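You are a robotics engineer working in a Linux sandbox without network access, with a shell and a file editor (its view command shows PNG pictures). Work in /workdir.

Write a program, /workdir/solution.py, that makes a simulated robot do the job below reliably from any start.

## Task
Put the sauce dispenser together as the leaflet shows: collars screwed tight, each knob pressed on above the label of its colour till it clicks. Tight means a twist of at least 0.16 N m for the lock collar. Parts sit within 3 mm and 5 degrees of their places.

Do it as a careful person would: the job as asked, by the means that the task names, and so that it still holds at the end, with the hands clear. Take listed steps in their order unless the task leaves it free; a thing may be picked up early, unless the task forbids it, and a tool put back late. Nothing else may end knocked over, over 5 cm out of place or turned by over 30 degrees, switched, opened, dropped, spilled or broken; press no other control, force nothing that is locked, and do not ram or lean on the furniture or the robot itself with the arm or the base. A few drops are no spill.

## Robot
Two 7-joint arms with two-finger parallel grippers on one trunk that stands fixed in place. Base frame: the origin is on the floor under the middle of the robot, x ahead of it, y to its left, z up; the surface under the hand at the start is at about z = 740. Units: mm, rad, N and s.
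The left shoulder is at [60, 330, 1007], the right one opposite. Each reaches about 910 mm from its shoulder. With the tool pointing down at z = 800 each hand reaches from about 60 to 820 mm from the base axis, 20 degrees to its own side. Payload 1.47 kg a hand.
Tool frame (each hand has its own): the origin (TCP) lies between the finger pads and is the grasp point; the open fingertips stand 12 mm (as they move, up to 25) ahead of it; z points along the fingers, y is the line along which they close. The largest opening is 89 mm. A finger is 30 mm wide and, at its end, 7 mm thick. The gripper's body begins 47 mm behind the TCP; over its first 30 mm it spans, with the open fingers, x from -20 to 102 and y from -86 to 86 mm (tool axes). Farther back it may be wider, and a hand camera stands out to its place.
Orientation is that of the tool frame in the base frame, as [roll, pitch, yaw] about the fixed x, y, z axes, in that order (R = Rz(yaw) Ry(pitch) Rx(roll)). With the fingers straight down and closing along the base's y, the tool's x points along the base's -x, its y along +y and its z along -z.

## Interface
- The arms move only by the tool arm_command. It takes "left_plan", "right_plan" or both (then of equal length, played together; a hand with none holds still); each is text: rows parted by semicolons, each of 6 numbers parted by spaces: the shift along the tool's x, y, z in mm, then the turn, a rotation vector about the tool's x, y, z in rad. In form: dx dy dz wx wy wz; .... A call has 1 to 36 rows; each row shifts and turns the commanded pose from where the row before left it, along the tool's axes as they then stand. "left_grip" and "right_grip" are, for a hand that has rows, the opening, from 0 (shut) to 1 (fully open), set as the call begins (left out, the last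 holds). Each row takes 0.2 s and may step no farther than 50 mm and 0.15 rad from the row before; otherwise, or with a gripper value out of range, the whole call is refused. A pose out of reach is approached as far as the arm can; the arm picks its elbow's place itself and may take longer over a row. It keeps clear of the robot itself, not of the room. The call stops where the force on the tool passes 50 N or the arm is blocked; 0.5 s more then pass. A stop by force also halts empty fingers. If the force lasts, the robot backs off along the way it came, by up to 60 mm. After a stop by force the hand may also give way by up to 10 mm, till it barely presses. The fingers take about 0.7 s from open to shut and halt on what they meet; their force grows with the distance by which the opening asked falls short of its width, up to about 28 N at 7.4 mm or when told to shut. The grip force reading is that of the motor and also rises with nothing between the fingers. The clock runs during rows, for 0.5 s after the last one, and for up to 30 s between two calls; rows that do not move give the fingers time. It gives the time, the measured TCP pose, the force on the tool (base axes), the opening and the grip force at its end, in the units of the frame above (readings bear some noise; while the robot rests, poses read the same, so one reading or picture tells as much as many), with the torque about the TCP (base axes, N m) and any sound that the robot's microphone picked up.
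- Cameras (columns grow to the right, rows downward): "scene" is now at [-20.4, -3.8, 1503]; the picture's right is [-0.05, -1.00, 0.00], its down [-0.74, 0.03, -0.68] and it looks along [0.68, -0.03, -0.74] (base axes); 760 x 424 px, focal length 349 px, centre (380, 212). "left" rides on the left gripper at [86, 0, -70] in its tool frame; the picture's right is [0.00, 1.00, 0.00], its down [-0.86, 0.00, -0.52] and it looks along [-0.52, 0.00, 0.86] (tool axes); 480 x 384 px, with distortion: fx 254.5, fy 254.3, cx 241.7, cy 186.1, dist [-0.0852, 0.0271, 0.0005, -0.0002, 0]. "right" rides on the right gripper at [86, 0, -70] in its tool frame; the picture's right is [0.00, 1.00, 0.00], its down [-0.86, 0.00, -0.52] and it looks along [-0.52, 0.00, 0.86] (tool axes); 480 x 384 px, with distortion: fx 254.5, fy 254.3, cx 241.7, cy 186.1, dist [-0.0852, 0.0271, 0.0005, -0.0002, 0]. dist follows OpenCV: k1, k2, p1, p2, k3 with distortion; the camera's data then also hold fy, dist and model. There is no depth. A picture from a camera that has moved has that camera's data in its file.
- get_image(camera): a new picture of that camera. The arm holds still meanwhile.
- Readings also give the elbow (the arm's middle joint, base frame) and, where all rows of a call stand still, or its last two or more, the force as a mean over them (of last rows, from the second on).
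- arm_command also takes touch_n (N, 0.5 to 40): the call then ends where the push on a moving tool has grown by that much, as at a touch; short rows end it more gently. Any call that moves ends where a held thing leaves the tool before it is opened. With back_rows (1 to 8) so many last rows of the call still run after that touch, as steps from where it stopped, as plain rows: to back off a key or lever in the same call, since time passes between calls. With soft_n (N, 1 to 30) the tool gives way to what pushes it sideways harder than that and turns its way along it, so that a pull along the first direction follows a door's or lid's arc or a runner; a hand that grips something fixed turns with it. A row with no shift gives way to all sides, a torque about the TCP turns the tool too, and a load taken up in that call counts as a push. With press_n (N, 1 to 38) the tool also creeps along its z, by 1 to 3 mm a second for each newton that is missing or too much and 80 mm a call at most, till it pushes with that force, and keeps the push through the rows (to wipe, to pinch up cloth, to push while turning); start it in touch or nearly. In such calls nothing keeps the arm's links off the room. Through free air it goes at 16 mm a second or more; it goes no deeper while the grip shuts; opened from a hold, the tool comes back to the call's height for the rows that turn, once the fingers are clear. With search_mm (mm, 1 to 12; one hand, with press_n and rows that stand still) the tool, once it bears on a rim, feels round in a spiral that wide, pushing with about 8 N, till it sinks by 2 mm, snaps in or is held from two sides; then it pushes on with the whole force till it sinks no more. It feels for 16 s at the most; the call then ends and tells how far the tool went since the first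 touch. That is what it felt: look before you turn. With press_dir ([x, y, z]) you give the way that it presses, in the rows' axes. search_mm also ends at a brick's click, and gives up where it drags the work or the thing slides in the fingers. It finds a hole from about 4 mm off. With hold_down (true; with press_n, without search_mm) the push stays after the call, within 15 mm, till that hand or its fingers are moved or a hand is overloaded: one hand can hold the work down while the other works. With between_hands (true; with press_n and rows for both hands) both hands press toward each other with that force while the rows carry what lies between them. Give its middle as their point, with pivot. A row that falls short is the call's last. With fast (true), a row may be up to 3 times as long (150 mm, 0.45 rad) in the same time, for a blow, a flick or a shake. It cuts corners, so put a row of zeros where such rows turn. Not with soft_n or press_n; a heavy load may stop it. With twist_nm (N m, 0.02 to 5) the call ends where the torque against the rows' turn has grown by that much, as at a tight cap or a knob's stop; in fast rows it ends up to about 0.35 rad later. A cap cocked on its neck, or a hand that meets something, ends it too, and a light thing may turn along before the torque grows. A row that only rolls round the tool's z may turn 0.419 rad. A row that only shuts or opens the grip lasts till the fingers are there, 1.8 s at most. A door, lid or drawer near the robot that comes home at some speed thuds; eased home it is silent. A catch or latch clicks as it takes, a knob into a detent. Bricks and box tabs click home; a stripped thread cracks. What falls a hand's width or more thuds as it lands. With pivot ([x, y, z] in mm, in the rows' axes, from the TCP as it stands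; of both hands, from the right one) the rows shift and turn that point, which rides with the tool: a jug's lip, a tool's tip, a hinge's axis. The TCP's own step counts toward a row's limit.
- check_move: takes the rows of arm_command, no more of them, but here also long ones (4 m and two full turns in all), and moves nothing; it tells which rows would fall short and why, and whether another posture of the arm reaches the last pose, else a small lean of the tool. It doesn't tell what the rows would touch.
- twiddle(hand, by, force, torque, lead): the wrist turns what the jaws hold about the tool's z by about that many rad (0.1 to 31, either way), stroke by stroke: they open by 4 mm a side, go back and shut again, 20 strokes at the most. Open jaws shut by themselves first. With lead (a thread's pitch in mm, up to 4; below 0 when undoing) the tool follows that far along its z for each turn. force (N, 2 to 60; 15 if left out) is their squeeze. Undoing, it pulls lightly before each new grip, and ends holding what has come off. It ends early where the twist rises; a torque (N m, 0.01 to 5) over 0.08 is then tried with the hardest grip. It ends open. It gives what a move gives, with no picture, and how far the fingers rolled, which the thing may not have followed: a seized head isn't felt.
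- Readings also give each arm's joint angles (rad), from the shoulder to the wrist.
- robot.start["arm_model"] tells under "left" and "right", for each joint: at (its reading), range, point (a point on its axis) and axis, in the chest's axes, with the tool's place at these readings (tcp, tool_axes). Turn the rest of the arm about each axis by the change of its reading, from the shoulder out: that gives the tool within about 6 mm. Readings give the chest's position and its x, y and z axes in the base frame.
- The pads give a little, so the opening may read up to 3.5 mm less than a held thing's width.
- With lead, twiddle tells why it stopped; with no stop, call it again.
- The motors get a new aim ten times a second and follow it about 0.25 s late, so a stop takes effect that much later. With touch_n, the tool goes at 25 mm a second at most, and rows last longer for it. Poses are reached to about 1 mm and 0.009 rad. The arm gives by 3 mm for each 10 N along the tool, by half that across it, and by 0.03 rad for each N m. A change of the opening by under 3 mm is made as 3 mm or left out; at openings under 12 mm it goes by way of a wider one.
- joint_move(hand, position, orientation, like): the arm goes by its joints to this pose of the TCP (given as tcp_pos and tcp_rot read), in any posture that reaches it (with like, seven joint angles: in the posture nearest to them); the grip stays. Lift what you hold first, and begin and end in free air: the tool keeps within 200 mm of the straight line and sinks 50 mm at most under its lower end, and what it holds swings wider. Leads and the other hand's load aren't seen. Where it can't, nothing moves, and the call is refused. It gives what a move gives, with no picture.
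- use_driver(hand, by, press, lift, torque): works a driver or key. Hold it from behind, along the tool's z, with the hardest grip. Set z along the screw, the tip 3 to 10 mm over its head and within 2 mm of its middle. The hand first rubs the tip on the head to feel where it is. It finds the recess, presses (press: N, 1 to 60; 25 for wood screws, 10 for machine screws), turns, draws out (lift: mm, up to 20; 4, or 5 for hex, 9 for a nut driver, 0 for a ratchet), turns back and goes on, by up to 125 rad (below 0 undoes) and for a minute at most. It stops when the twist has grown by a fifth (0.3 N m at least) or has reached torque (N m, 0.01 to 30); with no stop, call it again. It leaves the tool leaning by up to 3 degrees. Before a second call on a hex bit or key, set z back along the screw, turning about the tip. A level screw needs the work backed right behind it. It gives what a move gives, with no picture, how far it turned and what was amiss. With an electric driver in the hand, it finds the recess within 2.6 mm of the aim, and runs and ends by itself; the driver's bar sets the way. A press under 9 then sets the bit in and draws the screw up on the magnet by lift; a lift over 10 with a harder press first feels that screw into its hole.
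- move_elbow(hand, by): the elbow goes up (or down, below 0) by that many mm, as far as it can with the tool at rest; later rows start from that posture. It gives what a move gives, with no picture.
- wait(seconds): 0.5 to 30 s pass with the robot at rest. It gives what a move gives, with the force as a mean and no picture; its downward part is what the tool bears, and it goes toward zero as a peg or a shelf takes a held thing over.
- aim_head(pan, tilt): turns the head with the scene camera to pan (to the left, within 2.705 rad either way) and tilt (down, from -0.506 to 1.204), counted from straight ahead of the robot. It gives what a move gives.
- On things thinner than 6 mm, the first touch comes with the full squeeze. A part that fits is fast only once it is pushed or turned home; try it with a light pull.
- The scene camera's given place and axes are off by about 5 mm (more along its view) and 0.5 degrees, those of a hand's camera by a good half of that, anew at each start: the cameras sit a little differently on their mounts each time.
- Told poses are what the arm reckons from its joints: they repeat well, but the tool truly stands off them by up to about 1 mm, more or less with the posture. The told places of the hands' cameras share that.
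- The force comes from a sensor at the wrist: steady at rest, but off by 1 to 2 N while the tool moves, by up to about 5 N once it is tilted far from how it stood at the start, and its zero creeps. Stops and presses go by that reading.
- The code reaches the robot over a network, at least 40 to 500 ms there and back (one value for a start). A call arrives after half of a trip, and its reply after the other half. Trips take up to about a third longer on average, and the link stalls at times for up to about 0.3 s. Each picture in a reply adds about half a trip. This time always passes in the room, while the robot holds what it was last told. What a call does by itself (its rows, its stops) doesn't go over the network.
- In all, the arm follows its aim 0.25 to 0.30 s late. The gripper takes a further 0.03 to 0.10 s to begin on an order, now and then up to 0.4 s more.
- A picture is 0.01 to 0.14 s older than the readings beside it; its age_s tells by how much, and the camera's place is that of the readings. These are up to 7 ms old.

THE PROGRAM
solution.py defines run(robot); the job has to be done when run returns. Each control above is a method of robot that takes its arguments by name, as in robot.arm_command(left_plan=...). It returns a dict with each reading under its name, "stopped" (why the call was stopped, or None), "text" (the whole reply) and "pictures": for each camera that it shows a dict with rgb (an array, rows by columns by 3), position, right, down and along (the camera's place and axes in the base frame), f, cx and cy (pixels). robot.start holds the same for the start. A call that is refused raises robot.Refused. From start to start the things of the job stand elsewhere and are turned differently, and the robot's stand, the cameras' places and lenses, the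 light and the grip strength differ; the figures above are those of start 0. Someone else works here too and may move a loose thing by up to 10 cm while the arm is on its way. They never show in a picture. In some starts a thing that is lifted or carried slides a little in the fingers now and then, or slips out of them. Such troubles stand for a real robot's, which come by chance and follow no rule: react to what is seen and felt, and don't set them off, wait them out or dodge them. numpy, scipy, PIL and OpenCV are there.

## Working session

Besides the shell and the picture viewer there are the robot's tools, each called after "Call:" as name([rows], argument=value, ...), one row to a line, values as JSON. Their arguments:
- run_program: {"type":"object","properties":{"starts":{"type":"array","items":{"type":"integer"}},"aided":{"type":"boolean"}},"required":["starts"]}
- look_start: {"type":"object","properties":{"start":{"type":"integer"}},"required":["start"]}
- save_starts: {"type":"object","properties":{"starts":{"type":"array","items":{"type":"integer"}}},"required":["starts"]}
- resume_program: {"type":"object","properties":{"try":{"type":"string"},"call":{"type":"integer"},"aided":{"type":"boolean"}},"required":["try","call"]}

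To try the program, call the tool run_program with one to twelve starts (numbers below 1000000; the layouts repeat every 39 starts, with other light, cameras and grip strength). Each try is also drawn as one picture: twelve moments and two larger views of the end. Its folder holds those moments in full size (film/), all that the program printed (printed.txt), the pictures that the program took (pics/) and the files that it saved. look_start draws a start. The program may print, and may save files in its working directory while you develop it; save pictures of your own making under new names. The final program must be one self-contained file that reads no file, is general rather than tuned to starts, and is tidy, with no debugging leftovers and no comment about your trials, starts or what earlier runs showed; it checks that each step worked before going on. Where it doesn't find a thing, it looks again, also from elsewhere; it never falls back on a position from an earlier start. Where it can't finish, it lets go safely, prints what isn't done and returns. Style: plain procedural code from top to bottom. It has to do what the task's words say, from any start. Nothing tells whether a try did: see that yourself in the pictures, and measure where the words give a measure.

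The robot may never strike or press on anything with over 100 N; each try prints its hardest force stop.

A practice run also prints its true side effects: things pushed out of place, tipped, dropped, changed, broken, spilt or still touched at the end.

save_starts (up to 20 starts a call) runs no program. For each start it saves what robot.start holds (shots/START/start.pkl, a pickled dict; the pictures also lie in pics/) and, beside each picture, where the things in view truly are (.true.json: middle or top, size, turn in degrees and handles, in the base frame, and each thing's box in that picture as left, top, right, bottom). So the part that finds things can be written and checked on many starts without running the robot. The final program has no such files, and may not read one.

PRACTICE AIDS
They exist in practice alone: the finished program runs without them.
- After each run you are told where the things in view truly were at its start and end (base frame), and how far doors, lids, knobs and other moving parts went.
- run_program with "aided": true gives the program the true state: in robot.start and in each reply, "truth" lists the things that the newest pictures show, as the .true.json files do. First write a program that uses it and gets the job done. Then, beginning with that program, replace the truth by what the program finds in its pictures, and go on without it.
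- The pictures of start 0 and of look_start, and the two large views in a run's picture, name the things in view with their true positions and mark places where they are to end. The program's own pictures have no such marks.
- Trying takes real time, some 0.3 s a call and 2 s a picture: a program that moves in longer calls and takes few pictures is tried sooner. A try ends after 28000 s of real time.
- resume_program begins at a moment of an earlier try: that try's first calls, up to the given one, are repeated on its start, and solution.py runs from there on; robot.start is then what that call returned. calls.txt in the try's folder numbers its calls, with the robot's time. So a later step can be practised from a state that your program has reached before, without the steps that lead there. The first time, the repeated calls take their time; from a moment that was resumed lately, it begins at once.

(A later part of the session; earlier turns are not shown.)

Call:
run_program(starts=[55,59,60,61,62,64,65,66,67,68,69,70], aided=true)

```text
start 55: the program ran to its end; ended at 194 s after 116 calls; force stops 0; side effects: none; picture: runs/026_start55/film.png
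truly, at the start (base frame, mm): sauce dispenser middle [544.0, -135.0, 784.0], turned 170.0 degrees; spout lid middle [665.0, 158.0, 777.0], turned -88.0 degrees; pump barrel middle [718.0, 47.0, 799.0], turned -88.0 degrees; valve ball middle [526.0, 300.0, 748.0], turned -52.0 degrees; pump spring middle [574.0, 37.0, 764.0], turned -88.0 degrees; pump plunger middle [512.0, 58.0, 791.0], turned 138.0 degrees; spout lid middle [670.0, -420.0, 777.0], turned -90.0 degrees; pump barrel middle [718.0, -307.0, 799.0], turned -90.0 degrees; valve ball middle [442.0, -366.0, 748.0], turned 26.0 degrees; pump spring middle [590.0, -326.0, 764.0], turned 101.0 degrees; pump plunger middle [643.0, -307.0, 791.0], turned -90.0 degrees; lock collar middle [566.0, 127.0, 752.0], turned -88.0 degrees; red pump knob middle [419.0, 182.0, 751.0], turned -27.0 degrees; lock collar middle [436.0, -448.0, 748.0], turned -70.0 degrees; yellow pump knob middle [512.0, -449.0, 755.0], turned 3.0 degrees; first pump tray middle [626.0, 114.0, 753.0], turned -88.0 degrees
truly, at the end (base frame, mm): sauce dispenser middle [496.0, -95.0, 784.0], turned 169.0 degrees; spout lid middle [575.0, 22.0, 804.0], turned 170.0 degrees; pump barrel middle [718.0, 47.0, 799.0], turned -88.0 degrees; valve ball middle [526.0, 300.0, 748.0], turned -52.0 degrees; pump spring middle [555.0, 69.0, 756.0], turned -138.0 degrees; pump plunger middle [512.0, 58.0, 791.0], turned 138.0 degrees; spout lid middle [670.0, -420.0, 777.0], turned -90.0 degrees; pump barrel middle [718.0, -307.0, 799.0], turned -90.0 degrees; valve ball middle [442.0, -366.0, 748.0], turned 26.0 degrees; pump spring middle [590.0, -326.0, 764.0], turned 101.0 degrees; pump plunger middle [643.0, -307.0, 791.0], turned -90.0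 degrees; lock collar middle [566.0, 127.0, 752.0], turned -88.0 degrees; red pump knob middle [419.0, 182.0, 751.0], turned -27.0 degrees; lock collar middle [436.0, -448.0, 748.0], turned -70.0 degrees; yellow pump knob middle [512.0, -449.0, 755.0], turned 3.0 degrees; teal t-shirt middle [708.0, 359.0, 788.0], its own corners (two of the hem, then the upper outer ends) [[716.0, 265.0, 748.0], [689.0, 369.0, 746.0], [837.0, 278.0, 756.0], [648.0, 290.0, 745.0]], the middle of its top edge [740.0, 469.0, 749.0], 12% lying open
red pump: the lid slipped out of the fingers
Stopped: the lid of the red pump could not be fitted
Not done: lid (left hand), lid (right hand), barrel (left hand), barrel (right hand), ball (left hand), ball (right hand), spring (left hand), spring (right hand), plunger (left hand), plunger (right hand), collar (left hand), collar (right hand), knob (left hand), knob (right hand)
done 0 of 14, 116 calls, sim 194 s, real 291 s

start 59: the program ran to its end; ended at 717 s after 408 calls; force stops 0; side effects: none; picture: runs/026_start59/film.png
truly, at the start (base frame, mm): sauce dispenser middle [679.0, -81.0, 784.0], turned -91.0 degrees; spout lid middle [761.0, 218.0, 777.0], turned -90.0 degrees; pump barrel middle [810.0, 105.0, 799.0], turned -90.0 degrees; valve ball middle [610.0, 253.0, 752.0], turned -141.0 degrees; pump spring middle [611.0, 90.0, 764.0], turned -137.0 degrees; pump plunger middle [729.0, 135.0, 791.0], turned 179.0 degrees; spout lid middle [761.0, -378.0, 777.0], turned -90.0 degrees; pump barrel middle [768.0, -251.0, 799.0], turned 149.0 degrees; valve ball middle [613.0, -342.0, 752.0], turned -19.0 degrees; pump spring middle [665.0, -260.0, 764.0], turned -90.0 degrees; pump plunger middle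 [605.0, -261.0, 791.0], turned 12.0 degrees; lock collar middle [537.0, 135.0, 748.0], turned -1.0 degrees; red pump knob middle [613.0, 339.0, 751.0], turned 30.0 degrees; lock collar middle [660.0, -350.0, 752.0], turned -90.0 degrees; yellow pump knob middle [558.0, -345.0, 751.0], turned 120.0 degrees
truly, at the end (base frame, mm): sauce dispenser middle [621.0, -77.0, 784.0], turned -91.0 degrees; spout lid middle [609.0, -18.0, 854.0], turned -91.0 degrees; pump barrel middle [624.0, -19.0, 812.0], turned 180.0 degrees; pump plunger middle [609.0, -14.0, 877.0], turned 179.0 degrees; spout lid middle [606.0, -135.0, 854.0], turned -91.0 degrees; pump barrel middle [620.0, -135.0, 812.0], turned 179.0 degrees; pump plunger middle [605.0, -261.0, 791.0], turned 12.0 degrees; lock collar middle [537.0, 135.0, 748.0], turned -1.0 degrees; red pump knob middle [613.0, 339.0, 751.0], turned 30.0 degrees; lock collar middle [660.0, -350.0, 752.0], turned -90.0 degrees; yellow pump knob middle [558.0, -345.0, 751.0], turned 120.0 degrees; cane basket middle [645.0, -578.0, 760.0], turned -90.0 degrees; red napkin middle [673.0, -595.0, 765.0], its own corners [[620.0, -503.0, 746.0], [620.0, -648.0, 747.0], [700.0, -688.0, 789.0], [734.0, -507.0, 746.0]], 35% lying open; teal t-shirt middle [808.0, 409.0, 788.0], its own corners (two of the hem, then the upper outer ends) [[816.0, 315.0, 748.0], [789.0, 419.0, 746.0], [937.0, 328.0, 756.0], [748.0, 340.0, 745.0]], the middle of its top edge [840.0, 519.0, 749.0], 12% lying open; second pump tray middle [720.0, -335.0, 753.0], turned -90.0 degrees; laundry basket middle [830.0, 417.0, 782.0], turned -90.0 degrees
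red pump: the spring slipped out of the fingers
red pump: the plunger is not seen in its place
Stopped: the plunger of the red pump could not be fitted
Not done: plunger (left hand), plunger (right hand), collar (left hand), collar (right hand), knob (left hand), knob (right hand)
done 8 of 14, 408 calls, sim 717 s, real 991 s

start 60: the program ran to its end; ended at 896 s after 595 calls; force stops 0; side effects: none; picture: runs/026_start60/film.png
truly, at the start (base frame, mm): sauce dispenser middle [606.0, -134.0, 784.0], turned 166.0 degrees; spout lid middle [661.0, 168.0, 777.0], turned -90.0 degrees; pump barrel middle [710.0, 55.0, 799.0], turned -90.0 degrees; valve ball middle [509.0, 315.0, 748.0], turned -50.0 degrees; pump spring middle [534.0, 60.0, 764.0], turned -131.0 degrees; pump plunger middle [635.0, 55.0, 791.0], turned -90.0 degrees; spout lid middle [661.0, -428.0, 777.0], turned -90.0 degrees; pump barrel middle [508.0, -326.0, 799.0], turned -45.0 degrees; valve ball middle [497.0, -375.0, 752.0], turned 89.0 degrees; pump spring middle [683.0, -291.0, 764.0], turned 59.0 degrees; pump plunger middle [775.0, -391.0, 787.0], turned -82.0 degrees; lock collar middle [523.0, 138.0, 752.0], turned 56.0 degrees; red pump knob middle [422.0, 198.0, 751.0], turned 32.0 degrees; lock collar middle [515.0, -432.0, 752.0], turned 176.0 degrees; yellow pump knob middle [437.0, -359.0, 751.0], turned -50.0 degrees; first pump tray middle [620.0, 125.0, 753.0], turned -90.0 degrees
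truly, at the end (base frame, mm): sauce dispenser middle [505.0, -83.0, 784.0], turned 165.0 degrees; spout lid middle [567.0, -85.0, 854.0], turned 164.0 degrees; pump barrel middle [563.0, -99.0, 812.0], turned -104.0 degrees; pump plunger middle [563.0, -99.0, 874.0], turned -120.0 degrees; spout lid middle [452.0, -54.0, 854.0], turned 164.0 degrees; pump barrel middle [448.0, -67.0, 812.0], turned -16.0 degrees; lock collar middle [563.0, -99.0, 864.0], turned -50.0 degrees; red pump knob middle [563.0, -99.0, 924.0], turned 7.0 degrees; lock collar middle [448.0, -67.0, 864.0], turned -117.0 degrees; yellow pump knob middle [448.0, -67.0, 924.0], turned -5.0 degrees; teal t-shirt middle [708.0, 359.0, 788.0], its own corners (two of the hem, then the upper outer ends) [[716.0, 265.0, 748.0], [689.0, 369.0, 746.0], [837.0, 278.0, 756.0], [648.0, 290.0, 745.0]], the middle of its top edge [740.0, 469.0, 749.0], 12% lying open; second pump tray middle [620.0, -385.0, 753.0], turned -90.0 degrees; red napkin middle [573.0, -645.0, 765.0], its own corners [[520.0, -553.0, 746.0], [520.0, -698.0, 747.0], [599.0, -737.0, 789.0], [634.0, -557.0, 746.0]], 35% lying open; cane basket middle [545.0, -628.0, 760.0], turned -90.0 degrees; laundry basket middle [730.0, 367.0, 782.0], turned -90.0 degrees
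red pump: the barrel slipped out of the fingers
yellow pump: the collar slipped out of the fingers
yellow pump: the knob slipped out of the fingers
The dispenser is assembled.
done 14 of 14, 595 calls, sim 896 s, real 1428 s

start 61: the program ran to its end; ended at 704 s after 416 calls; force stops 0; side effects: none; picture: runs/026_start61/film.png
truly, at the start (base frame, mm): sauce dispenser middle [687.0, 24.0, 784.0], turned 179.0 degrees; spout lid middle [761.0, 318.0, 777.0], turned -90.0 degrees; pump barrel middle [810.0, 205.0, 799.0], turned -90.0 degrees; valve ball middle [555.0, 424.0, 748.0], turned 76.0 degrees; pump spring middle [628.0, 205.0, 764.0], turned 36.0 degrees; pump plunger middle [682.0, 219.0, 791.0], turned 116.0 degrees; spout lid middle [767.0, -275.0, 777.0], turned -87.0 degrees; pump barrel middle [810.0, -159.0, 799.0], turned -87.0 degrees; valve ball middle [602.0, -259.0, 752.0], turned -12.0 degrees; pump spring middle [604.0, -173.0, 764.0], turned 127.0 degrees; pump plunger middle [692.0, -150.0, 791.0], turned 91.0 degrees; lock collar middle [511.0, 266.0, 748.0], turned 97.0 degrees; red pump knob middle [617.0, 447.0, 751.0], turned 178.0 degrees; lock collar middle [664.0, -252.0, 752.0], turned -87.0 degrees; yellow pump knob middle [638.0, -313.0, 755.0], turned -87.0 degrees; second pump tray middle [724.0, -234.0, 753.0], turned -87.0 degrees
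truly, at the end (base frame, mm): sauce dispenser middle [603.0, 65.0, 784.0], turned 180.0 degrees; spout lid middle [664.0, 80.0, 854.0], turned 180.0 degrees; pump barrel middle [664.0, 65.0, 812.0], turned -90.0 degrees; pump spring middle [665.0, 65.0, 807.0], turned -137.0 degrees; pump plunger middle [649.0, 26.0, 858.0], turned -154.0 degrees; spout lid middle [544.0, 81.0, 854.0], turned 180.0 degrees; pump barrel middle [544.0, 68.0, 812.0], turned 90.0 degrees; valve ball middle [544.0, 68.0, 773.0], turned 19.0 degrees; pump spring middle [544.0, 68.0, 807.0], turned 148.0 degrees; pump plunger middle [692.0, -150.0, 791.0], turned 91.0 degrees; lock collar middle [511.0, 266.0, 748.0], turned 97.0 degrees; red pump knob middle [617.0, 447.0, 751.0], turned 178.0 degrees; lock collar middle [664.0, -252.0, 752.0], turned -87.0 degrees; yellow pump knob middle [638.0, -313.0, 755.0], turned -87.0 degrees; red napkin middle [673.0, -495.0, 765.0], its own corners [[620.0, -403.0, 746.0], [620.0, -548.0, 747.0], [700.0, -588.0, 789.0], [734.0, -407.0, 746.0]], 35% lying open; cane basket middle [645.0, -478.0, 760.0], turned -90.0 degrees
yellow pump: the barrel slipped out of the fingers
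yellow pump: the spring slipped out of the fingers
red pump: the plunger slipped out of the fingers
Stopped: the plunger of the red pump could not be fitted
Not done: plunger (left hand), plunger (right hand), collar (left hand), collar (right hand), knob (left hand), knob (right hand)
done 8 of 14, 416 calls, sim 704 s, real 988 s

start 62: the program ran to its end; ended at 206 s after 119 calls; force stops 0; side effects: none; picture: runs/026_start62/film.png
truly, at the start (base frame, mm): sauce dispenser middle [536.0, 80.0, 784.0], turned -170.0 degrees; spout lid middle [661.0, 368.0, 777.0], turned -90.0 degrees; pump barrel middle [710.0, 255.0, 799.0], turned -90.0 degrees; valve ball middle [529.0, 341.0, 752.0], turned 38.0 degrees; pump spring middle [715.0, 201.0, 760.0], turned -124.0 degrees; pump plunger middle [635.0, 255.0, 791.0], turned -90.0 degrees; spout lid middle [661.0, -228.0, 777.0], turned -90.0 degrees; pump barrel middle [710.0, -115.0, 799.0], turned -90.0 degrees; valve ball middle [543.0, -282.0, 752.0], turned 0.0 degrees; pump spring middle [565.0, -110.0, 764.0], turned -90.0 degrees; pump plunger middle [635.0, -115.0, 791.0], turned -90.0 degrees; lock collar middle [401.0, 314.0, 748.0], turned -115.0 degrees; red pump knob middle [515.0, 401.0, 755.0], turned -155.0 degrees; lock collar middle [452.0, -158.0, 748.0], turned 44.0 degrees; yellow pump knob middle [452.0, -240.0, 751.0], turned -18.0 degrees; second pump tray middle [620.0, -185.0, 753.0], turned -90.0 degrees
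truly, at the end (base frame, mm): sauce dispenser middle [536.0, 80.0, 784.0], turned -170.0 degrees; spout lid middle [593.0, 103.0, 854.0], turned -170.0 degrees; pump barrel middle [710.0, 255.0, 799.0], turned -90.0 degrees; valve ball middle [529.0, 341.0, 752.0], turned 38.0 degrees; pump spring middle [715.0, 201.0, 760.0], turned -124.0 degrees; pump plunger middle [635.0, 255.0, 791.0], turned -90.0 degrees; spout lid middle [611.0, -67.0, 786.0], turned -127.0 degrees; pump barrel middle [709.0, -115.0, 799.0], turned -92.0 degrees; valve ball middle [543.0, -282.0, 752.0], turned 0.0 degrees; pump spring middle [637.0, -87.0, 758.0], turned -100.0 degrees; pump plunger middle [671.0, -101.0, 764.0], turned -78.0 degrees; lock collar middle [401.0, 314.0, 748.0], turned -115.0 degrees; red pump knob middle [515.0, 401.0, 755.0], turned -155.0 degrees; lock collar middle [452.0, -158.0, 748.0], turned 44.0 degrees; yellow pump knob middle [452.0, -240.0, 751.0], turned -18.0 degrees; red napkin middle [573.0, -445.0, 765.0], its own corners [[520.0, -353.0, 746.0], [520.0, -498.0, 747.0], [600.0, -537.0, 789.0], [634.0, -357.0, 746.0]], 35% lying open
yellow pump: the lid slipped out of the fingers
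yellow pump: there is no room to set the lid down
yellow pump: there is no room to set the lid down
yellow pump: there is no room to set the lid down
yellow pump: there is no room to set the lid down
yellow pump: there is no room to set the lid down
yellow pump: there is no room to set the lid down
Stopped: the lid of the yellow pump could not be fitted
right hand: there is no room to set the lid down
right hand: there is no room to set the lid down
Not done: lid (right hand), barrel (left hand), barrel (right hand), ball (left hand), ball (right hand), spring (left hand), spring (right hand), plunger (left hand), plunger (right hand), collar (left hand), collar (right hand), knob (left hand), knob (right hand)
done 1 of 14, 119 calls, sim 206 s, real 308 s

start 64: the program ran to its end; ended at 531 s after 291 calls; force stops 0; side effects: none; picture: runs/026_start64/film.png
truly, at the start (base frame, mm): sauce dispenser middle [613.0, 74.0, 784.0], turned -22.0 degrees; spout lid middle [661.0, 368.0, 777.0], turned -90.0 degrees; pump barrel middle [710.0, 255.0, 799.0], turned -90.0 degrees; valve ball middle [541.0, 505.0, 748.0], turned 151.0 degrees; pump spring middle [570.0, 281.0, 764.0], turned -144.0 degrees; pump plunger middle [500.0, 262.0, 791.0], turned -179.0 degrees; spout lid middle [661.0, -228.0, 777.0], turned -90.0 degrees; pump barrel middle [710.0, -115.0, 799.0], turned -90.0 degrees; valve ball middle [398.0, -193.0, 748.0], turned -15.0 degrees; pump spring middle [578.0, -103.0, 764.0], turned -169.0 degrees; pump plunger middle [521.0, -130.0, 791.0], turned -64.0 degrees; lock collar middle [424.0, 466.0, 748.0], turned -114.0 degrees; red pump knob middle [410.0, 339.0, 751.0], turned -12.0 degrees; lock collar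 middle [524.0, -249.0, 752.0], turned 158.0 degrees; yellow pump knob middle [446.0, -276.0, 751.0], turned -69.0 degrees; second pump tray middle [620.0, -185.0, 753.0], turned -90.0 degrees
truly, at the end (base frame, mm): sauce dispenser middle [559.0, 46.0, 784.0], turned -22.0 degrees; spout lid middle [498.0, 55.0, 854.0], turned -22.0 degrees; pump barrel middle [710.0, 255.0, 799.0], turned -90.0 degrees; pump spring middle [570.0, 281.0, 764.0], turned -144.0 degrees; pump plunger middle [500.0, 262.0, 791.0], turned -179.0 degrees; spout lid middle [608.0, 11.0, 854.0], turned -22.0 degrees; pump barrel middle [724.0, 4.0, 759.0], turned -117.0 degrees; valve ball middle [398.0, -193.0, 748.0], turned -15.0 degrees; pump spring middle [578.0, -103.0, 764.0], turned -169.0 degrees; pump plunger middle [521.0, -130.0, 791.0], turned -64.0 degrees; lock collar middle [424.0, 466.0, 748.0], turned -114.0 degrees; red pump knob middle [410.0, 339.0, 751.0], turned -12.0 degrees; lock collar middle [524.0, -249.0, 752.0], turned 158.0 degrees; yellow pump knob middle [446.0, -276.0, 751.0], turned -69.0 degrees; red napkin middle [573.0, -445.0, 765.0], its own corners [[520.0, -353.0, 746.0], [520.0, -498.0, 747.0], [600.0, -537.0, 789.0], [634.0, -357.0, 746.0]], 35% lying open; cane basket middle [545.0, -428.0, 760.0], turned -90.0 degrees
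yellow pump: the barrel slipped out of the fingers
yellow pump: there is no room to grip the barrel
yellow pump: there is no room to grip the barrel
yellow pump: there is no room to grip the barrel
yellow pump: there is no room to grip the barrel
yellow pump: there is no room to grip the barrel
yellow pump: there is no room to grip the barrel
Stopped: the barrel of the yellow pump could not be fitted
Not done: barrel (left hand), barrel (right hand), ball (left hand), ball (right hand), spring (left hand), spring (right hand), plunger (left hand), plunger (right hand), collar (left hand), collar (right hand), knob (left hand), knob (right hand)
done 2 of 14, 291 calls, sim 531 s, real 819 s

start 65: the program ran to its end; ended at 600 s after 323 calls; force stops 0; side effects: none; picture: runs/026_start65/film.png
truly, at the start (base frame, mm): sauce dispenser middle [617.0, -117.0, 784.0], turned 5.0 degrees; spout lid middle [658.0, 162.0, 777.0], turned -86.0 degrees; pump barrel middle [715.0, 53.0, 799.0], turned -86.0 degrees; valve ball middle [500.0, 99.0, 752.0], turned -172.0 degrees; pump spring middle [514.0, 37.0, 764.0], turned -38.0 degrees; pump plunger middle [595.0, 28.0, 791.0], turned 17.0 degrees; spout lid middle [661.0, -428.0, 777.0], turned -90.0 degrees; pump barrel middle [710.0, -315.0, 799.0], turned -90.0 degrees; valve ball middle [437.0, -399.0, 748.0], turned 110.0 degrees; pump spring middle [565.0, -310.0, 764.0], turned -90.0 degrees; pump plunger middle [520.0, -311.0, 791.0], turned 37.0 degrees; lock collar middle [559.0, 127.0, 752.0], turned -86.0 degrees; red pump knob middle [409.0, 185.0, 751.0], turned 73.0 degrees; lock collar middle [507.0, -404.0, 752.0], turned -168.0 degrees; yellow pump knob middle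 [503.0, -466.0, 755.0], turned 1.0 degrees; first pump tray middle [620.0, 116.0, 753.0], turned -86.0 degrees
truly, at the end (base frame, mm): sauce dispenser middle [598.0, -94.0, 784.0], turned 4.0 degrees; spout lid middle [540.0, -112.0, 854.0], turned 4.0 degrees; pump barrel middle [635.0, 8.0, 768.0], turned -72.0 degrees; valve ball middle [500.0, 99.0, 752.0], turned -172.0 degrees; pump spring middle [514.0, 37.0, 764.0], turned -38.0 degrees; pump plunger middle [595.0, 29.0, 791.0], turned 17.0 degrees; spout lid middle [661.0, -105.0, 854.0], turned 4.0 degrees; pump barrel middle [660.0, -90.0, 812.0], turned 4.0 degrees; valve ball middle [437.0, -399.0, 748.0], turned 110.0 degrees; pump spring middle [565.0, -310.0, 764.0], turned -90.0 degrees; pump plunger middle [520.0, -311.0, 791.0], turned 37.0 degrees; lock collar middle [559.0, 127.0, 752.0], turned -86.0 degrees; red pump knob middle [409.0, 185.0, 751.0], turned 73.0 degrees; lock collar middle [507.0, -404.0, 752.0], turned -168.0 degrees; yellow pump knob middle [503.0, -466.0, 755.0], turned 1.0 degrees; teal t-shirt middle [708.0, 359.0, 788.0], its own corners (two of the hem, then the upper outer ends) [[716.0, 265.0, 748.0], [689.0, 369.0, 746.0], [837.0, 278.0, 756.0], [648.0, 290.0, 745.0]], the middle of its top edge [740.0, 469.0, 749.0], 12% lying open
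red pump: the barrel slipped out of the fingers
red pump: there is no room to grip the barrel
red pump: there is no room to grip the barrel
red pump: there is no room to grip the barrel
red pump: there is no room to grip the barrel
red pump: there is no room to grip the barrel
red pump: there is no room to grip the barrel
Stopped: the barrel of the red pump could not be fitted
Not done: barrel (left hand), ball (left hand), ball (right hand), spring (left hand), spring (right hand), plunger (left hand), plunger (right hand), collar (left hand), collar (right hand), knob (left hand), knob (right hand)
done 3 of 14, 323 calls, sim 600 s, real 898 s

start 66: the program ran to its end; ended at 985 s after 607 calls; force stops 0; side effects: none; picture: runs/026_start66/film.png
truly, at the start (base frame, mm): sauce dispenser middle [629.0, 21.0, 784.0], turned -86.0 degrees; spout lid middle [711.0, 318.0, 777.0], turned -90.0 degrees; pump barrel middle [760.0, 205.0, 799.0], turned -90.0 degrees; valve ball middle [520.0, 387.0, 748.0], turned 166.0 degrees; pump spring middle [558.0, 192.0, 764.0], turned -83.0 degrees; pump plunger middle [662.0, 181.0, 791.0], turned -151.0 degrees; spout lid middle [711.0, -278.0, 777.0], turned -90.0 degrees; pump barrel middle [760.0, -165.0, 799.0], turned -90.0 degrees; valve ball middle [564.0, -242.0, 752.0], turned 105.0 degrees; pump spring middle [604.0, -176.0, 764.0], turned -7.0 degrees; pump plunger middle [713.0, -188.0, 791.0], turned 96.0 degrees; lock collar middle [463.0, 253.0, 748.0], turned -84.0 degrees; red pump knob middle [468.0, 315.0, 751.0], turned 96.0 degrees; lock collar middle [610.0, -250.0, 752.0], turned -90.0 degrees; yellow pump knob middle [488.0, -328.0, 751.0], turned 34.0 degrees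; second pump tray middle [670.0, -235.0, 753.0], turned -90.0 degrees
truly, at the end (base frame, mm): sauce dispenser middle [629.0, 21.0, 784.0], turned -86.0 degrees; spout lid middle [611.0, 79.0, 854.0], turned -87.0 degrees; pump barrel middle [626.0, 80.0, 812.0], turned -177.0 degrees; pump plunger middle [653.0, 191.0, 754.0], turned -177.0 degrees; spout lid middle [617.0, -39.0, 854.0], turned -86.0 degrees; pump barrel middle [632.0, -37.0, 812.0], turned 3.0 degrees; pump plunger middle [713.0, -188.0, 791.0], turned 96.0 degrees; lock collar middle [463.0, 253.0, 748.0], turned -84.0 degrees; red pump knob middle [468.0, 315.0, 751.0], turned 96.0 degrees; lock collar middle [610.0, -250.0, 752.0], turned -90.0 degrees; yellow pump knob middle [488.0, -328.0, 751.0], turned 34.0 degrees; red napkin middle [623.0, -495.0, 765.0], its own corners [[570.0, -403.0, 746.0], [570.0, -548.0, 747.0], [650.0, -587.0, 789.0], [684.0, -407.0, 746.0]], 35% lying open; cane basket middle [595.0, -478.0, 760.0], turned -90.0 degrees; teal t-shirt middle [758.0, 509.0, 788.0], its own corners (two of the hem, then the upper outer ends) [[766.0, 415.0, 748.0], [739.0, 519.0, 746.0], [887.0, 428.0, 756.0], [698.0, 440.0, 745.0]], the middle of its top edge [790.0, 619.0, 749.0], 12% lying open; laundry basket middle [780.0, 517.0, 782.0], turned -90.0 degrees; first pump tray middle [670.0, 275.0, 753.0], turned -90.0 degrees
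red pump: the barrel slipped out of the fingers
red pump: the barrel does not go in
yellow pump: the spring slipped out of the fingers
red pump: the plunger slipped out of the fingers
red pump: there is no room to grip the plunger
red pump: there is no room to grip the plunger
red pump: there is no room to grip the plunger
red pump: there is no room to grip the plunger
red pump: there is no room to grip the plunger
red pump: there is no room to grip the plunger
Stopped: the plunger of the red pump could not be fitted
Not done: plunger (left hand), plunger (right hand), collar (left hand), collar (right hand), knob (left hand), knob (right hand)
done 8 of 14, 607 calls, sim 985 s, real 1429 s

start 67: the program ran to its end; ended at 1041 s after 664 calls; force stops 0; side effects: none; picture: runs/026_start67/film.png
truly, at the start (base frame, mm): sauce dispenser middle [654.0, -101.0, 784.0], turned 17.0 degrees; spout lid middle [763.0, 192.0, 777.0], turned -89.0 degrees; pump barrel middle [814.0, 80.0, 799.0], turned -89.0 degrees; valve ball middle [523.0, 248.0, 748.0], turned 36.0 degrees; pump spring middle [670.0, 71.0, 764.0], turned -89.0 degrees; pump plunger middle [739.0, 78.0, 791.0], turned -89.0 degrees; spout lid middle [761.0, -378.0, 777.0], turned -90.0 degrees; pump barrel middle [810.0, -265.0, 799.0], turned -90.0 degrees; valve ball middle [623.0, -401.0, 752.0], turned -82.0 degrees; pump spring middle [665.0, -260.0, 764.0], turned -90.0 degrees; pump plunger middle [747.0, -292.0, 791.0], turned -12.0 degrees; lock collar middle [588.0, 328.0, 748.0], turned 116.0 degrees; red pump knob middle [520.0, 154.0, 751.0], turned -131.0 degrees; lock collar middle [538.0, -417.0, 748.0], turned 58.0 degrees; yellow pump knob middle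 [562.0, -333.0, 751.0], turned -26.0 degrees; second pump tray middle [720.0, -335.0, 753.0], turned -90.0 degrees
truly, at the end (base frame, mm): sauce dispenser middle [588.0, -78.0, 784.0], turned 18.0 degrees; spout lid middle [535.0, -110.0, 854.0], turned 17.0 degrees; pump barrel middle [531.0, -97.0, 812.0], turned -74.0 degrees; pump plunger middle [532.0, -97.0, 874.0], turned -118.0 degrees; spout lid middle [649.0, -72.0, 854.0], turned 17.0 degrees; pump barrel middle [645.0, -59.0, 812.0], turned -73.0 degrees; pump plunger middle [646.0, -58.0, 874.0], turned 5.0 degrees; lock collar middle [531.0, -97.0, 864.0], turned 155.0 degrees; red pump knob middle [532.0, -97.0, 924.0], turned -158.0 degrees; lock collar middle [645.0, -59.0, 864.0], turned 57.0 degrees; yellow pump knob middle [646.0, -58.0, 924.0], turned -123.0 degrees; cane basket middle [645.0, -578.0, 760.0], turned -90.0 degrees; red napkin middle [673.0, -595.0, 765.0], its own corners [[620.0, -503.0, 746.0], [620.0, -648.0, 747.0], [700.0, -688.0, 789.0], [734.0, -507.0, 746.0]], 35% lying open; teal t-shirt middle [808.0, 409.0, 788.0], its own corners (two of the hem, then the upper outer ends) [[816.0, 315.0, 748.0], [789.0, 419.0, 746.0], [937.0, 328.0, 756.0], [748.0, 340.0, 745.0]], the middle of its top edge [840.0, 519.0, 749.0], 12% lying open; second pump tray middle [720.0, -335.0, 753.0], turned -90.0 degrees; laundry basket middle [830.0, 417.0, 782.0], turned -90.0 degrees
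red pump: the ball slipped out of the fingers
yellow pump: the collar slipped out of the fingers
yellow pump: the knob slipped out of the fingers
yellow pump: the knob is not where it was
The dispenser is assembled.
done 14 of 14, 664 calls, sim 1041 s, real 1643 s

start 68: the program ran to its end; ended at 534 s after 310 calls; force stops 0; side effects: none; picture: runs/026_start68/film.png
truly, at the start (base frame, mm): sauce dispenser middle [597.0, -134.0, 784.0], turned -16.0 degrees; spout lid middle [711.0, 168.0, 777.0], turned -90.0 degrees; pump barrel middle [760.0, 55.0, 799.0], turned -90.0 degrees; valve ball middle [495.0, 106.0, 748.0], turned -161.0 degrees; pump spring middle [653.0, 30.0, 764.0], turned -31.0 degrees; pump plunger middle [550.0, 47.0, 791.0], turned 167.0 degrees; spout lid middle [713.0, -414.0, 777.0], turned -91.0 degrees; pump barrel middle [764.0, -301.0, 799.0], turned -91.0 degrees; valve ball middle [588.0, -397.0, 752.0], turned 156.0 degrees; pump spring middle [717.0, -277.0, 764.0], turned 88.0 degrees; pump plunger middle [576.0, -299.0, 791.0], turned 118.0 degrees; lock collar middle [475.0, 230.0, 748.0], turned -141.0 degrees; red pump knob middle [554.0, 139.0, 755.0], turned 25.0 degrees; lock collar middle [584.0, -451.0, 752.0], turned 64.0 degrees; yellow pump knob middle [489.0, -397.0, 751.0], turned -120.0 degrees; first pump tray middle [670.0, 125.0, 753.0], turned -90.0 degrees
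truly, at the end (base frame, mm): sauce dispenser middle [597.0, -134.0, 784.0], turned -16.0 degrees; spout lid middle [537.0, -133.0, 854.0], turned -16.0 degrees; pump barrel middle [797.0, 93.0, 766.0], turned -3.0 degrees; pump spring middle [653.0, 30.0, 764.0], turned -31.0 degrees; pump plunger middle [550.0, 47.0, 791.0], turned 167.0 degrees; spout lid middle [651.0, -163.0, 854.0], turned -16.0 degrees; pump barrel middle [654.0, -150.0, 812.0], turned -16.0 degrees; valve ball middle [588.0, -397.0, 752.0], turned 156.0 degrees; pump spring middle [717.0, -277.0, 764.0], turned 88.0 degrees; pump plunger middle [576.0, -299.0, 791.0], turned 118.0 degrees; lock collar middle [475.0, 230.0, 748.0], turned -141.0 degrees; red pump knob middle [554.0, 139.0, 755.0], turned 25.0 degrees; lock collar middle [584.0, -451.0, 752.0], turned 64.0 degrees; yellow pump knob middle [489.0, -397.0, 751.0], turned -120.0 degrees; teal t-shirt middle [758.0, 359.0, 788.0], its own corners (two of the hem, then the upper outer ends) [[766.0, 265.0, 748.0], [739.0, 369.0, 746.0], [887.0, 278.0, 756.0], [698.0, 290.0, 745.0]], the middle of its top edge [790.0, 469.0, 749.0], 12% lying open; red napkin middle [623.0, -645.0, 765.0], its own corners [[570.0, -553.0, 746.0], [570.0, -698.0, 747.0], [649.0, -737.0, 789.0], [684.0, -557.0, 746.0]], 35% lying open
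red pump: the barrel slipped out of the fingers
red pump: there is no room to grip the barrel
red pump: there is no room to grip the barrel
red pump: there is no room to grip the barrel
red pump: there is no room to grip the barrel
red pump: there is no room to grip the barrel
red pump: there is no room to grip the barrel
Stopped: the barrel of the red pump could not be fitted
Not done: barrel (left hand), ball (left hand), ball (right hand), spring (left hand), spring (right hand), plunger (left hand), plunger (right hand), collar (left hand), collar (right hand), knob (left hand), knob (right hand)
done 3 of 14, 310 calls, sim 534 s, real 827 s

start 69: the program ran to its end; ended at 1053 s after 618 calls; force stops 0; side effects: none; picture: runs/026_start69/film.png
truly, at the start (base frame, mm): sauce dispenser middle [683.0, -44.0, 784.0], turned -178.0 degrees; spout lid middle [711.0, 260.0, 777.0], turned -89.0 degrees; pump barrel middle [762.0, 148.0, 799.0], turned -89.0 degrees; valve ball middle [456.0, 224.0, 748.0], turned -59.0 degrees; pump spring middle [646.0, 158.0, 764.0], turned -25.0 degrees; pump plunger middle [566.0, 136.0, 791.0], turned -139.0 degrees; spout lid middle [711.0, -328.0, 777.0], turned -90.0 degrees; pump barrel middle [760.0, -215.0, 799.0], turned -90.0 degrees; valve ball middle [605.0, -360.0, 752.0], turned -169.0 degrees; pump spring middle [623.0, -199.0, 764.0], turned 83.0 degrees; pump plunger middle [685.0, -215.0, 791.0], turned -90.0 degrees; lock collar middle [578.0, 295.0, 752.0], turned -8.0 degrees; red pump knob middle [482.0, 376.0, 751.0], turned -115.0 degrees; lock collar middle [568.0, -311.0, 752.0], turned 3.0 degrees; yellow pump knob middle [488.0, -259.0, 751.0], turned -91.0 degrees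; second pump tray middle [670.0, -285.0, 753.0], turned -90.0 degrees
truly, at the end (base frame, mm): sauce dispenser middle [577.0, 17.0, 784.0], turned -180.0 degrees; spout lid middle [638.0, 31.0, 854.0], turned 179.0 degrees; pump barrel middle [639.0, 17.0, 812.0], turned -180.0 degrees; pump plunger middle [639.0, 17.0, 874.0], turned -169.0 degrees; spout lid middle [519.0, 33.0, 854.0], turned -180.0 degrees; pump barrel middle [519.0, 19.0, 812.0], turned -90.0 degrees; lock collar middle [639.0, 17.0, 864.0], turned -180.0 degrees; red pump knob middle [639.0, 17.0, 924.0], turned -144.0 degrees; lock collar middle [519.0, 19.0, 864.0], turned 29.0 degrees; yellow pump knob middle [519.0, 19.0, 924.0], turned -12.0 degrees; red napkin middle [623.0, -545.0, 765.0], its own corners [[570.0, -453.0, 746.0], [570.0, -598.0, 747.0], [650.0, -637.0, 789.0], [684.0, -457.0, 746.0]], 35% lying open; cane basket middle [595.0, -528.0, 760.0], turned -90.0 degrees; teal t-shirt middle [758.0, 459.0, 788.0], its own corners (two of the hem, then the upper outer ends) [[766.0, 365.0, 748.0], [739.0, 469.0, 746.0], [887.0, 378.0, 756.0], [698.0, 390.0, 745.0]], the middle of its top edge [790.0, 569.0, 749.0], 12% lying open; laundry basket middle [780.0, 467.0, 782.0], turned -90.0 degrees; second pump tray middle [670.0, -285.0, 753.0], turned -90.0 degrees; first pump tray middle [671.0, 216.0, 753.0], turned -89.0 degrees
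yellow pump: the ball slipped out of the fingers
red pump: the jaws did not close on the spring
red pump: the spring slipped out of the fingers
yellow pump: the knob slipped out of the fingers
The dispenser is assembled.
done 14 of 14, 618 calls, sim 1053 s, real 1599 s

start 70: the program ran to its end; ended at 929 s after 594 calls; force stops 0; side effects: none; picture: runs/026_start70/film.png
truly, at the start (base frame, mm): sauce dispenser middle [608.0, -37.0, 784.0], turned 169.0 degrees; spout lid middle [711.0, 268.0, 777.0], turned -90.0 degrees; pump barrel middle [790.0, 134.0, 799.0], turned 109.0 degrees; valve ball middle [454.0, 300.0, 748.0], turned -140.0 degrees; pump spring middle [615.0, 150.0, 764.0], turned -90.0 degrees; pump plunger middle [685.0, 155.0, 791.0], turned -90.0 degrees; spout lid middle [712.0, -327.0, 777.0], turned -93.0 degrees; pump barrel middle [768.0, -218.0, 799.0], turned -93.0 degrees; valve ball middle [491.0, -276.0, 748.0], turned -129.0 degrees; pump spring middle [653.0, -231.0, 764.0], turned 96.0 degrees; pump plunger middle [556.0, -224.0, 791.0], turned -44.0 degrees; lock collar middle [555.0, 242.0, 752.0], turned 17.0 degrees; red pump knob middle [546.0, 393.0, 751.0], turned 78.0 degrees; lock collar middle [573.0, -293.0, 752.0], turned -161.0 degrees; yellow pump knob middle [579.0, -352.0, 755.0], turned -93.0 degrees; first pump tray middle [670.0, 225.0, 753.0], turned -90.0 degrees
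truly, at the end (base frame, mm): sauce dispenser middle [555.0, -15.0, 784.0], turned 168.0 degrees; spout lid middle [617.0, -13.0, 854.0], turned 167.0 degrees; pump barrel middle [614.0, -28.0, 812.0], turned 77.0 degrees; pump plunger middle [614.0, -28.0, 874.0], turned -104.0 degrees; spout lid middle [500.0, 12.0, 854.0], turned 168.0 degrees; pump barrel middle [498.0, -1.0, 812.0], turned -101.0 degrees; pump plunger middle [498.0, -2.0, 874.0], turned -25.0 degrees; lock collar middle [614.0, -28.0, 864.0], turned -23.0 degrees; red pump knob middle [614.0, -28.0, 924.0], turned 81.0 degrees; lock collar middle [498.0, -1.0, 864.0], turned -102.0 degrees; yellow pump knob middle [498.0, -2.0, 924.0], turned -153.0 degrees; red napkin middle [623.0, -545.0, 765.0], its own corners [[570.0, -453.0, 746.0], [570.0, -598.0, 747.0], [650.0, -637.0, 789.0], [684.0, -457.0, 746.0]], 35% lying open; cane basket middle [595.0, -528.0, 760.0], turned -90.0 degrees; teal t-shirt middle [757.0, 459.0, 788.0], its own corners (two of the hem, then the upper outer ends) [[766.0, 365.0, 748.0], [739.0, 469.0, 746.0], [886.0, 378.0, 756.0], [698.0, 390.0, 745.0]], the middle of its top edge [790.0, 569.0, 749.0], 12% lying open; laundry basket middle [780.0, 467.0, 782.0], turned -90.0 degrees; second pump tray middle [674.0, -282.0, 753.0], turned -93.0 degrees
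yellow pump: the ball slipped out of the fingers
red pump: the spring slipped out of the fingers
yellow pump: the knob slipped out of the fingers
The dispenser is assembled.
done 14 of 14, 594 calls, sim 929 s, real 1486 s
```

```bash
cd /workdir; ls; wc -l src/*.py; ls runs 2>/dev/null | tail -30; ls tools
```

```text
__pycache__
pics
runs
shots
solution.py
src
start0
tools
   56 src/a_head.py
   75 src/b_geom.py
  110 src/c_models.py
  140 src/d_see.py
  392 src/e_find.py
  305 src/f_move.py
  851 src/g_task.py
 1929 total
024_start1
024_start11
024_start13
024_start15
024_start18
024_start24
024_start4
024_start7
025_start1
025_start11
025_start15
025_start18
025_start2
025_start24
025_start3
025_start4
025_start5
025_start7
026_start55
026_start59
026_start60
026_start61
026_start62
026_start64
026_start65
026_start66
026_start67
026_start68
026_start69
026_start70
alllay.py
base0.py
build.sh
bundle.py
bundle_all.py
cam.py
clut.py
det.py
dev.py
devtail.py
dims.py
dims2.py
drops.py
ed.py
fallen.py
fingers.py
fuzz.py
lay.py
lg.py
mont.py
scatter.py
stats.py
survey0.py
sv.py
```

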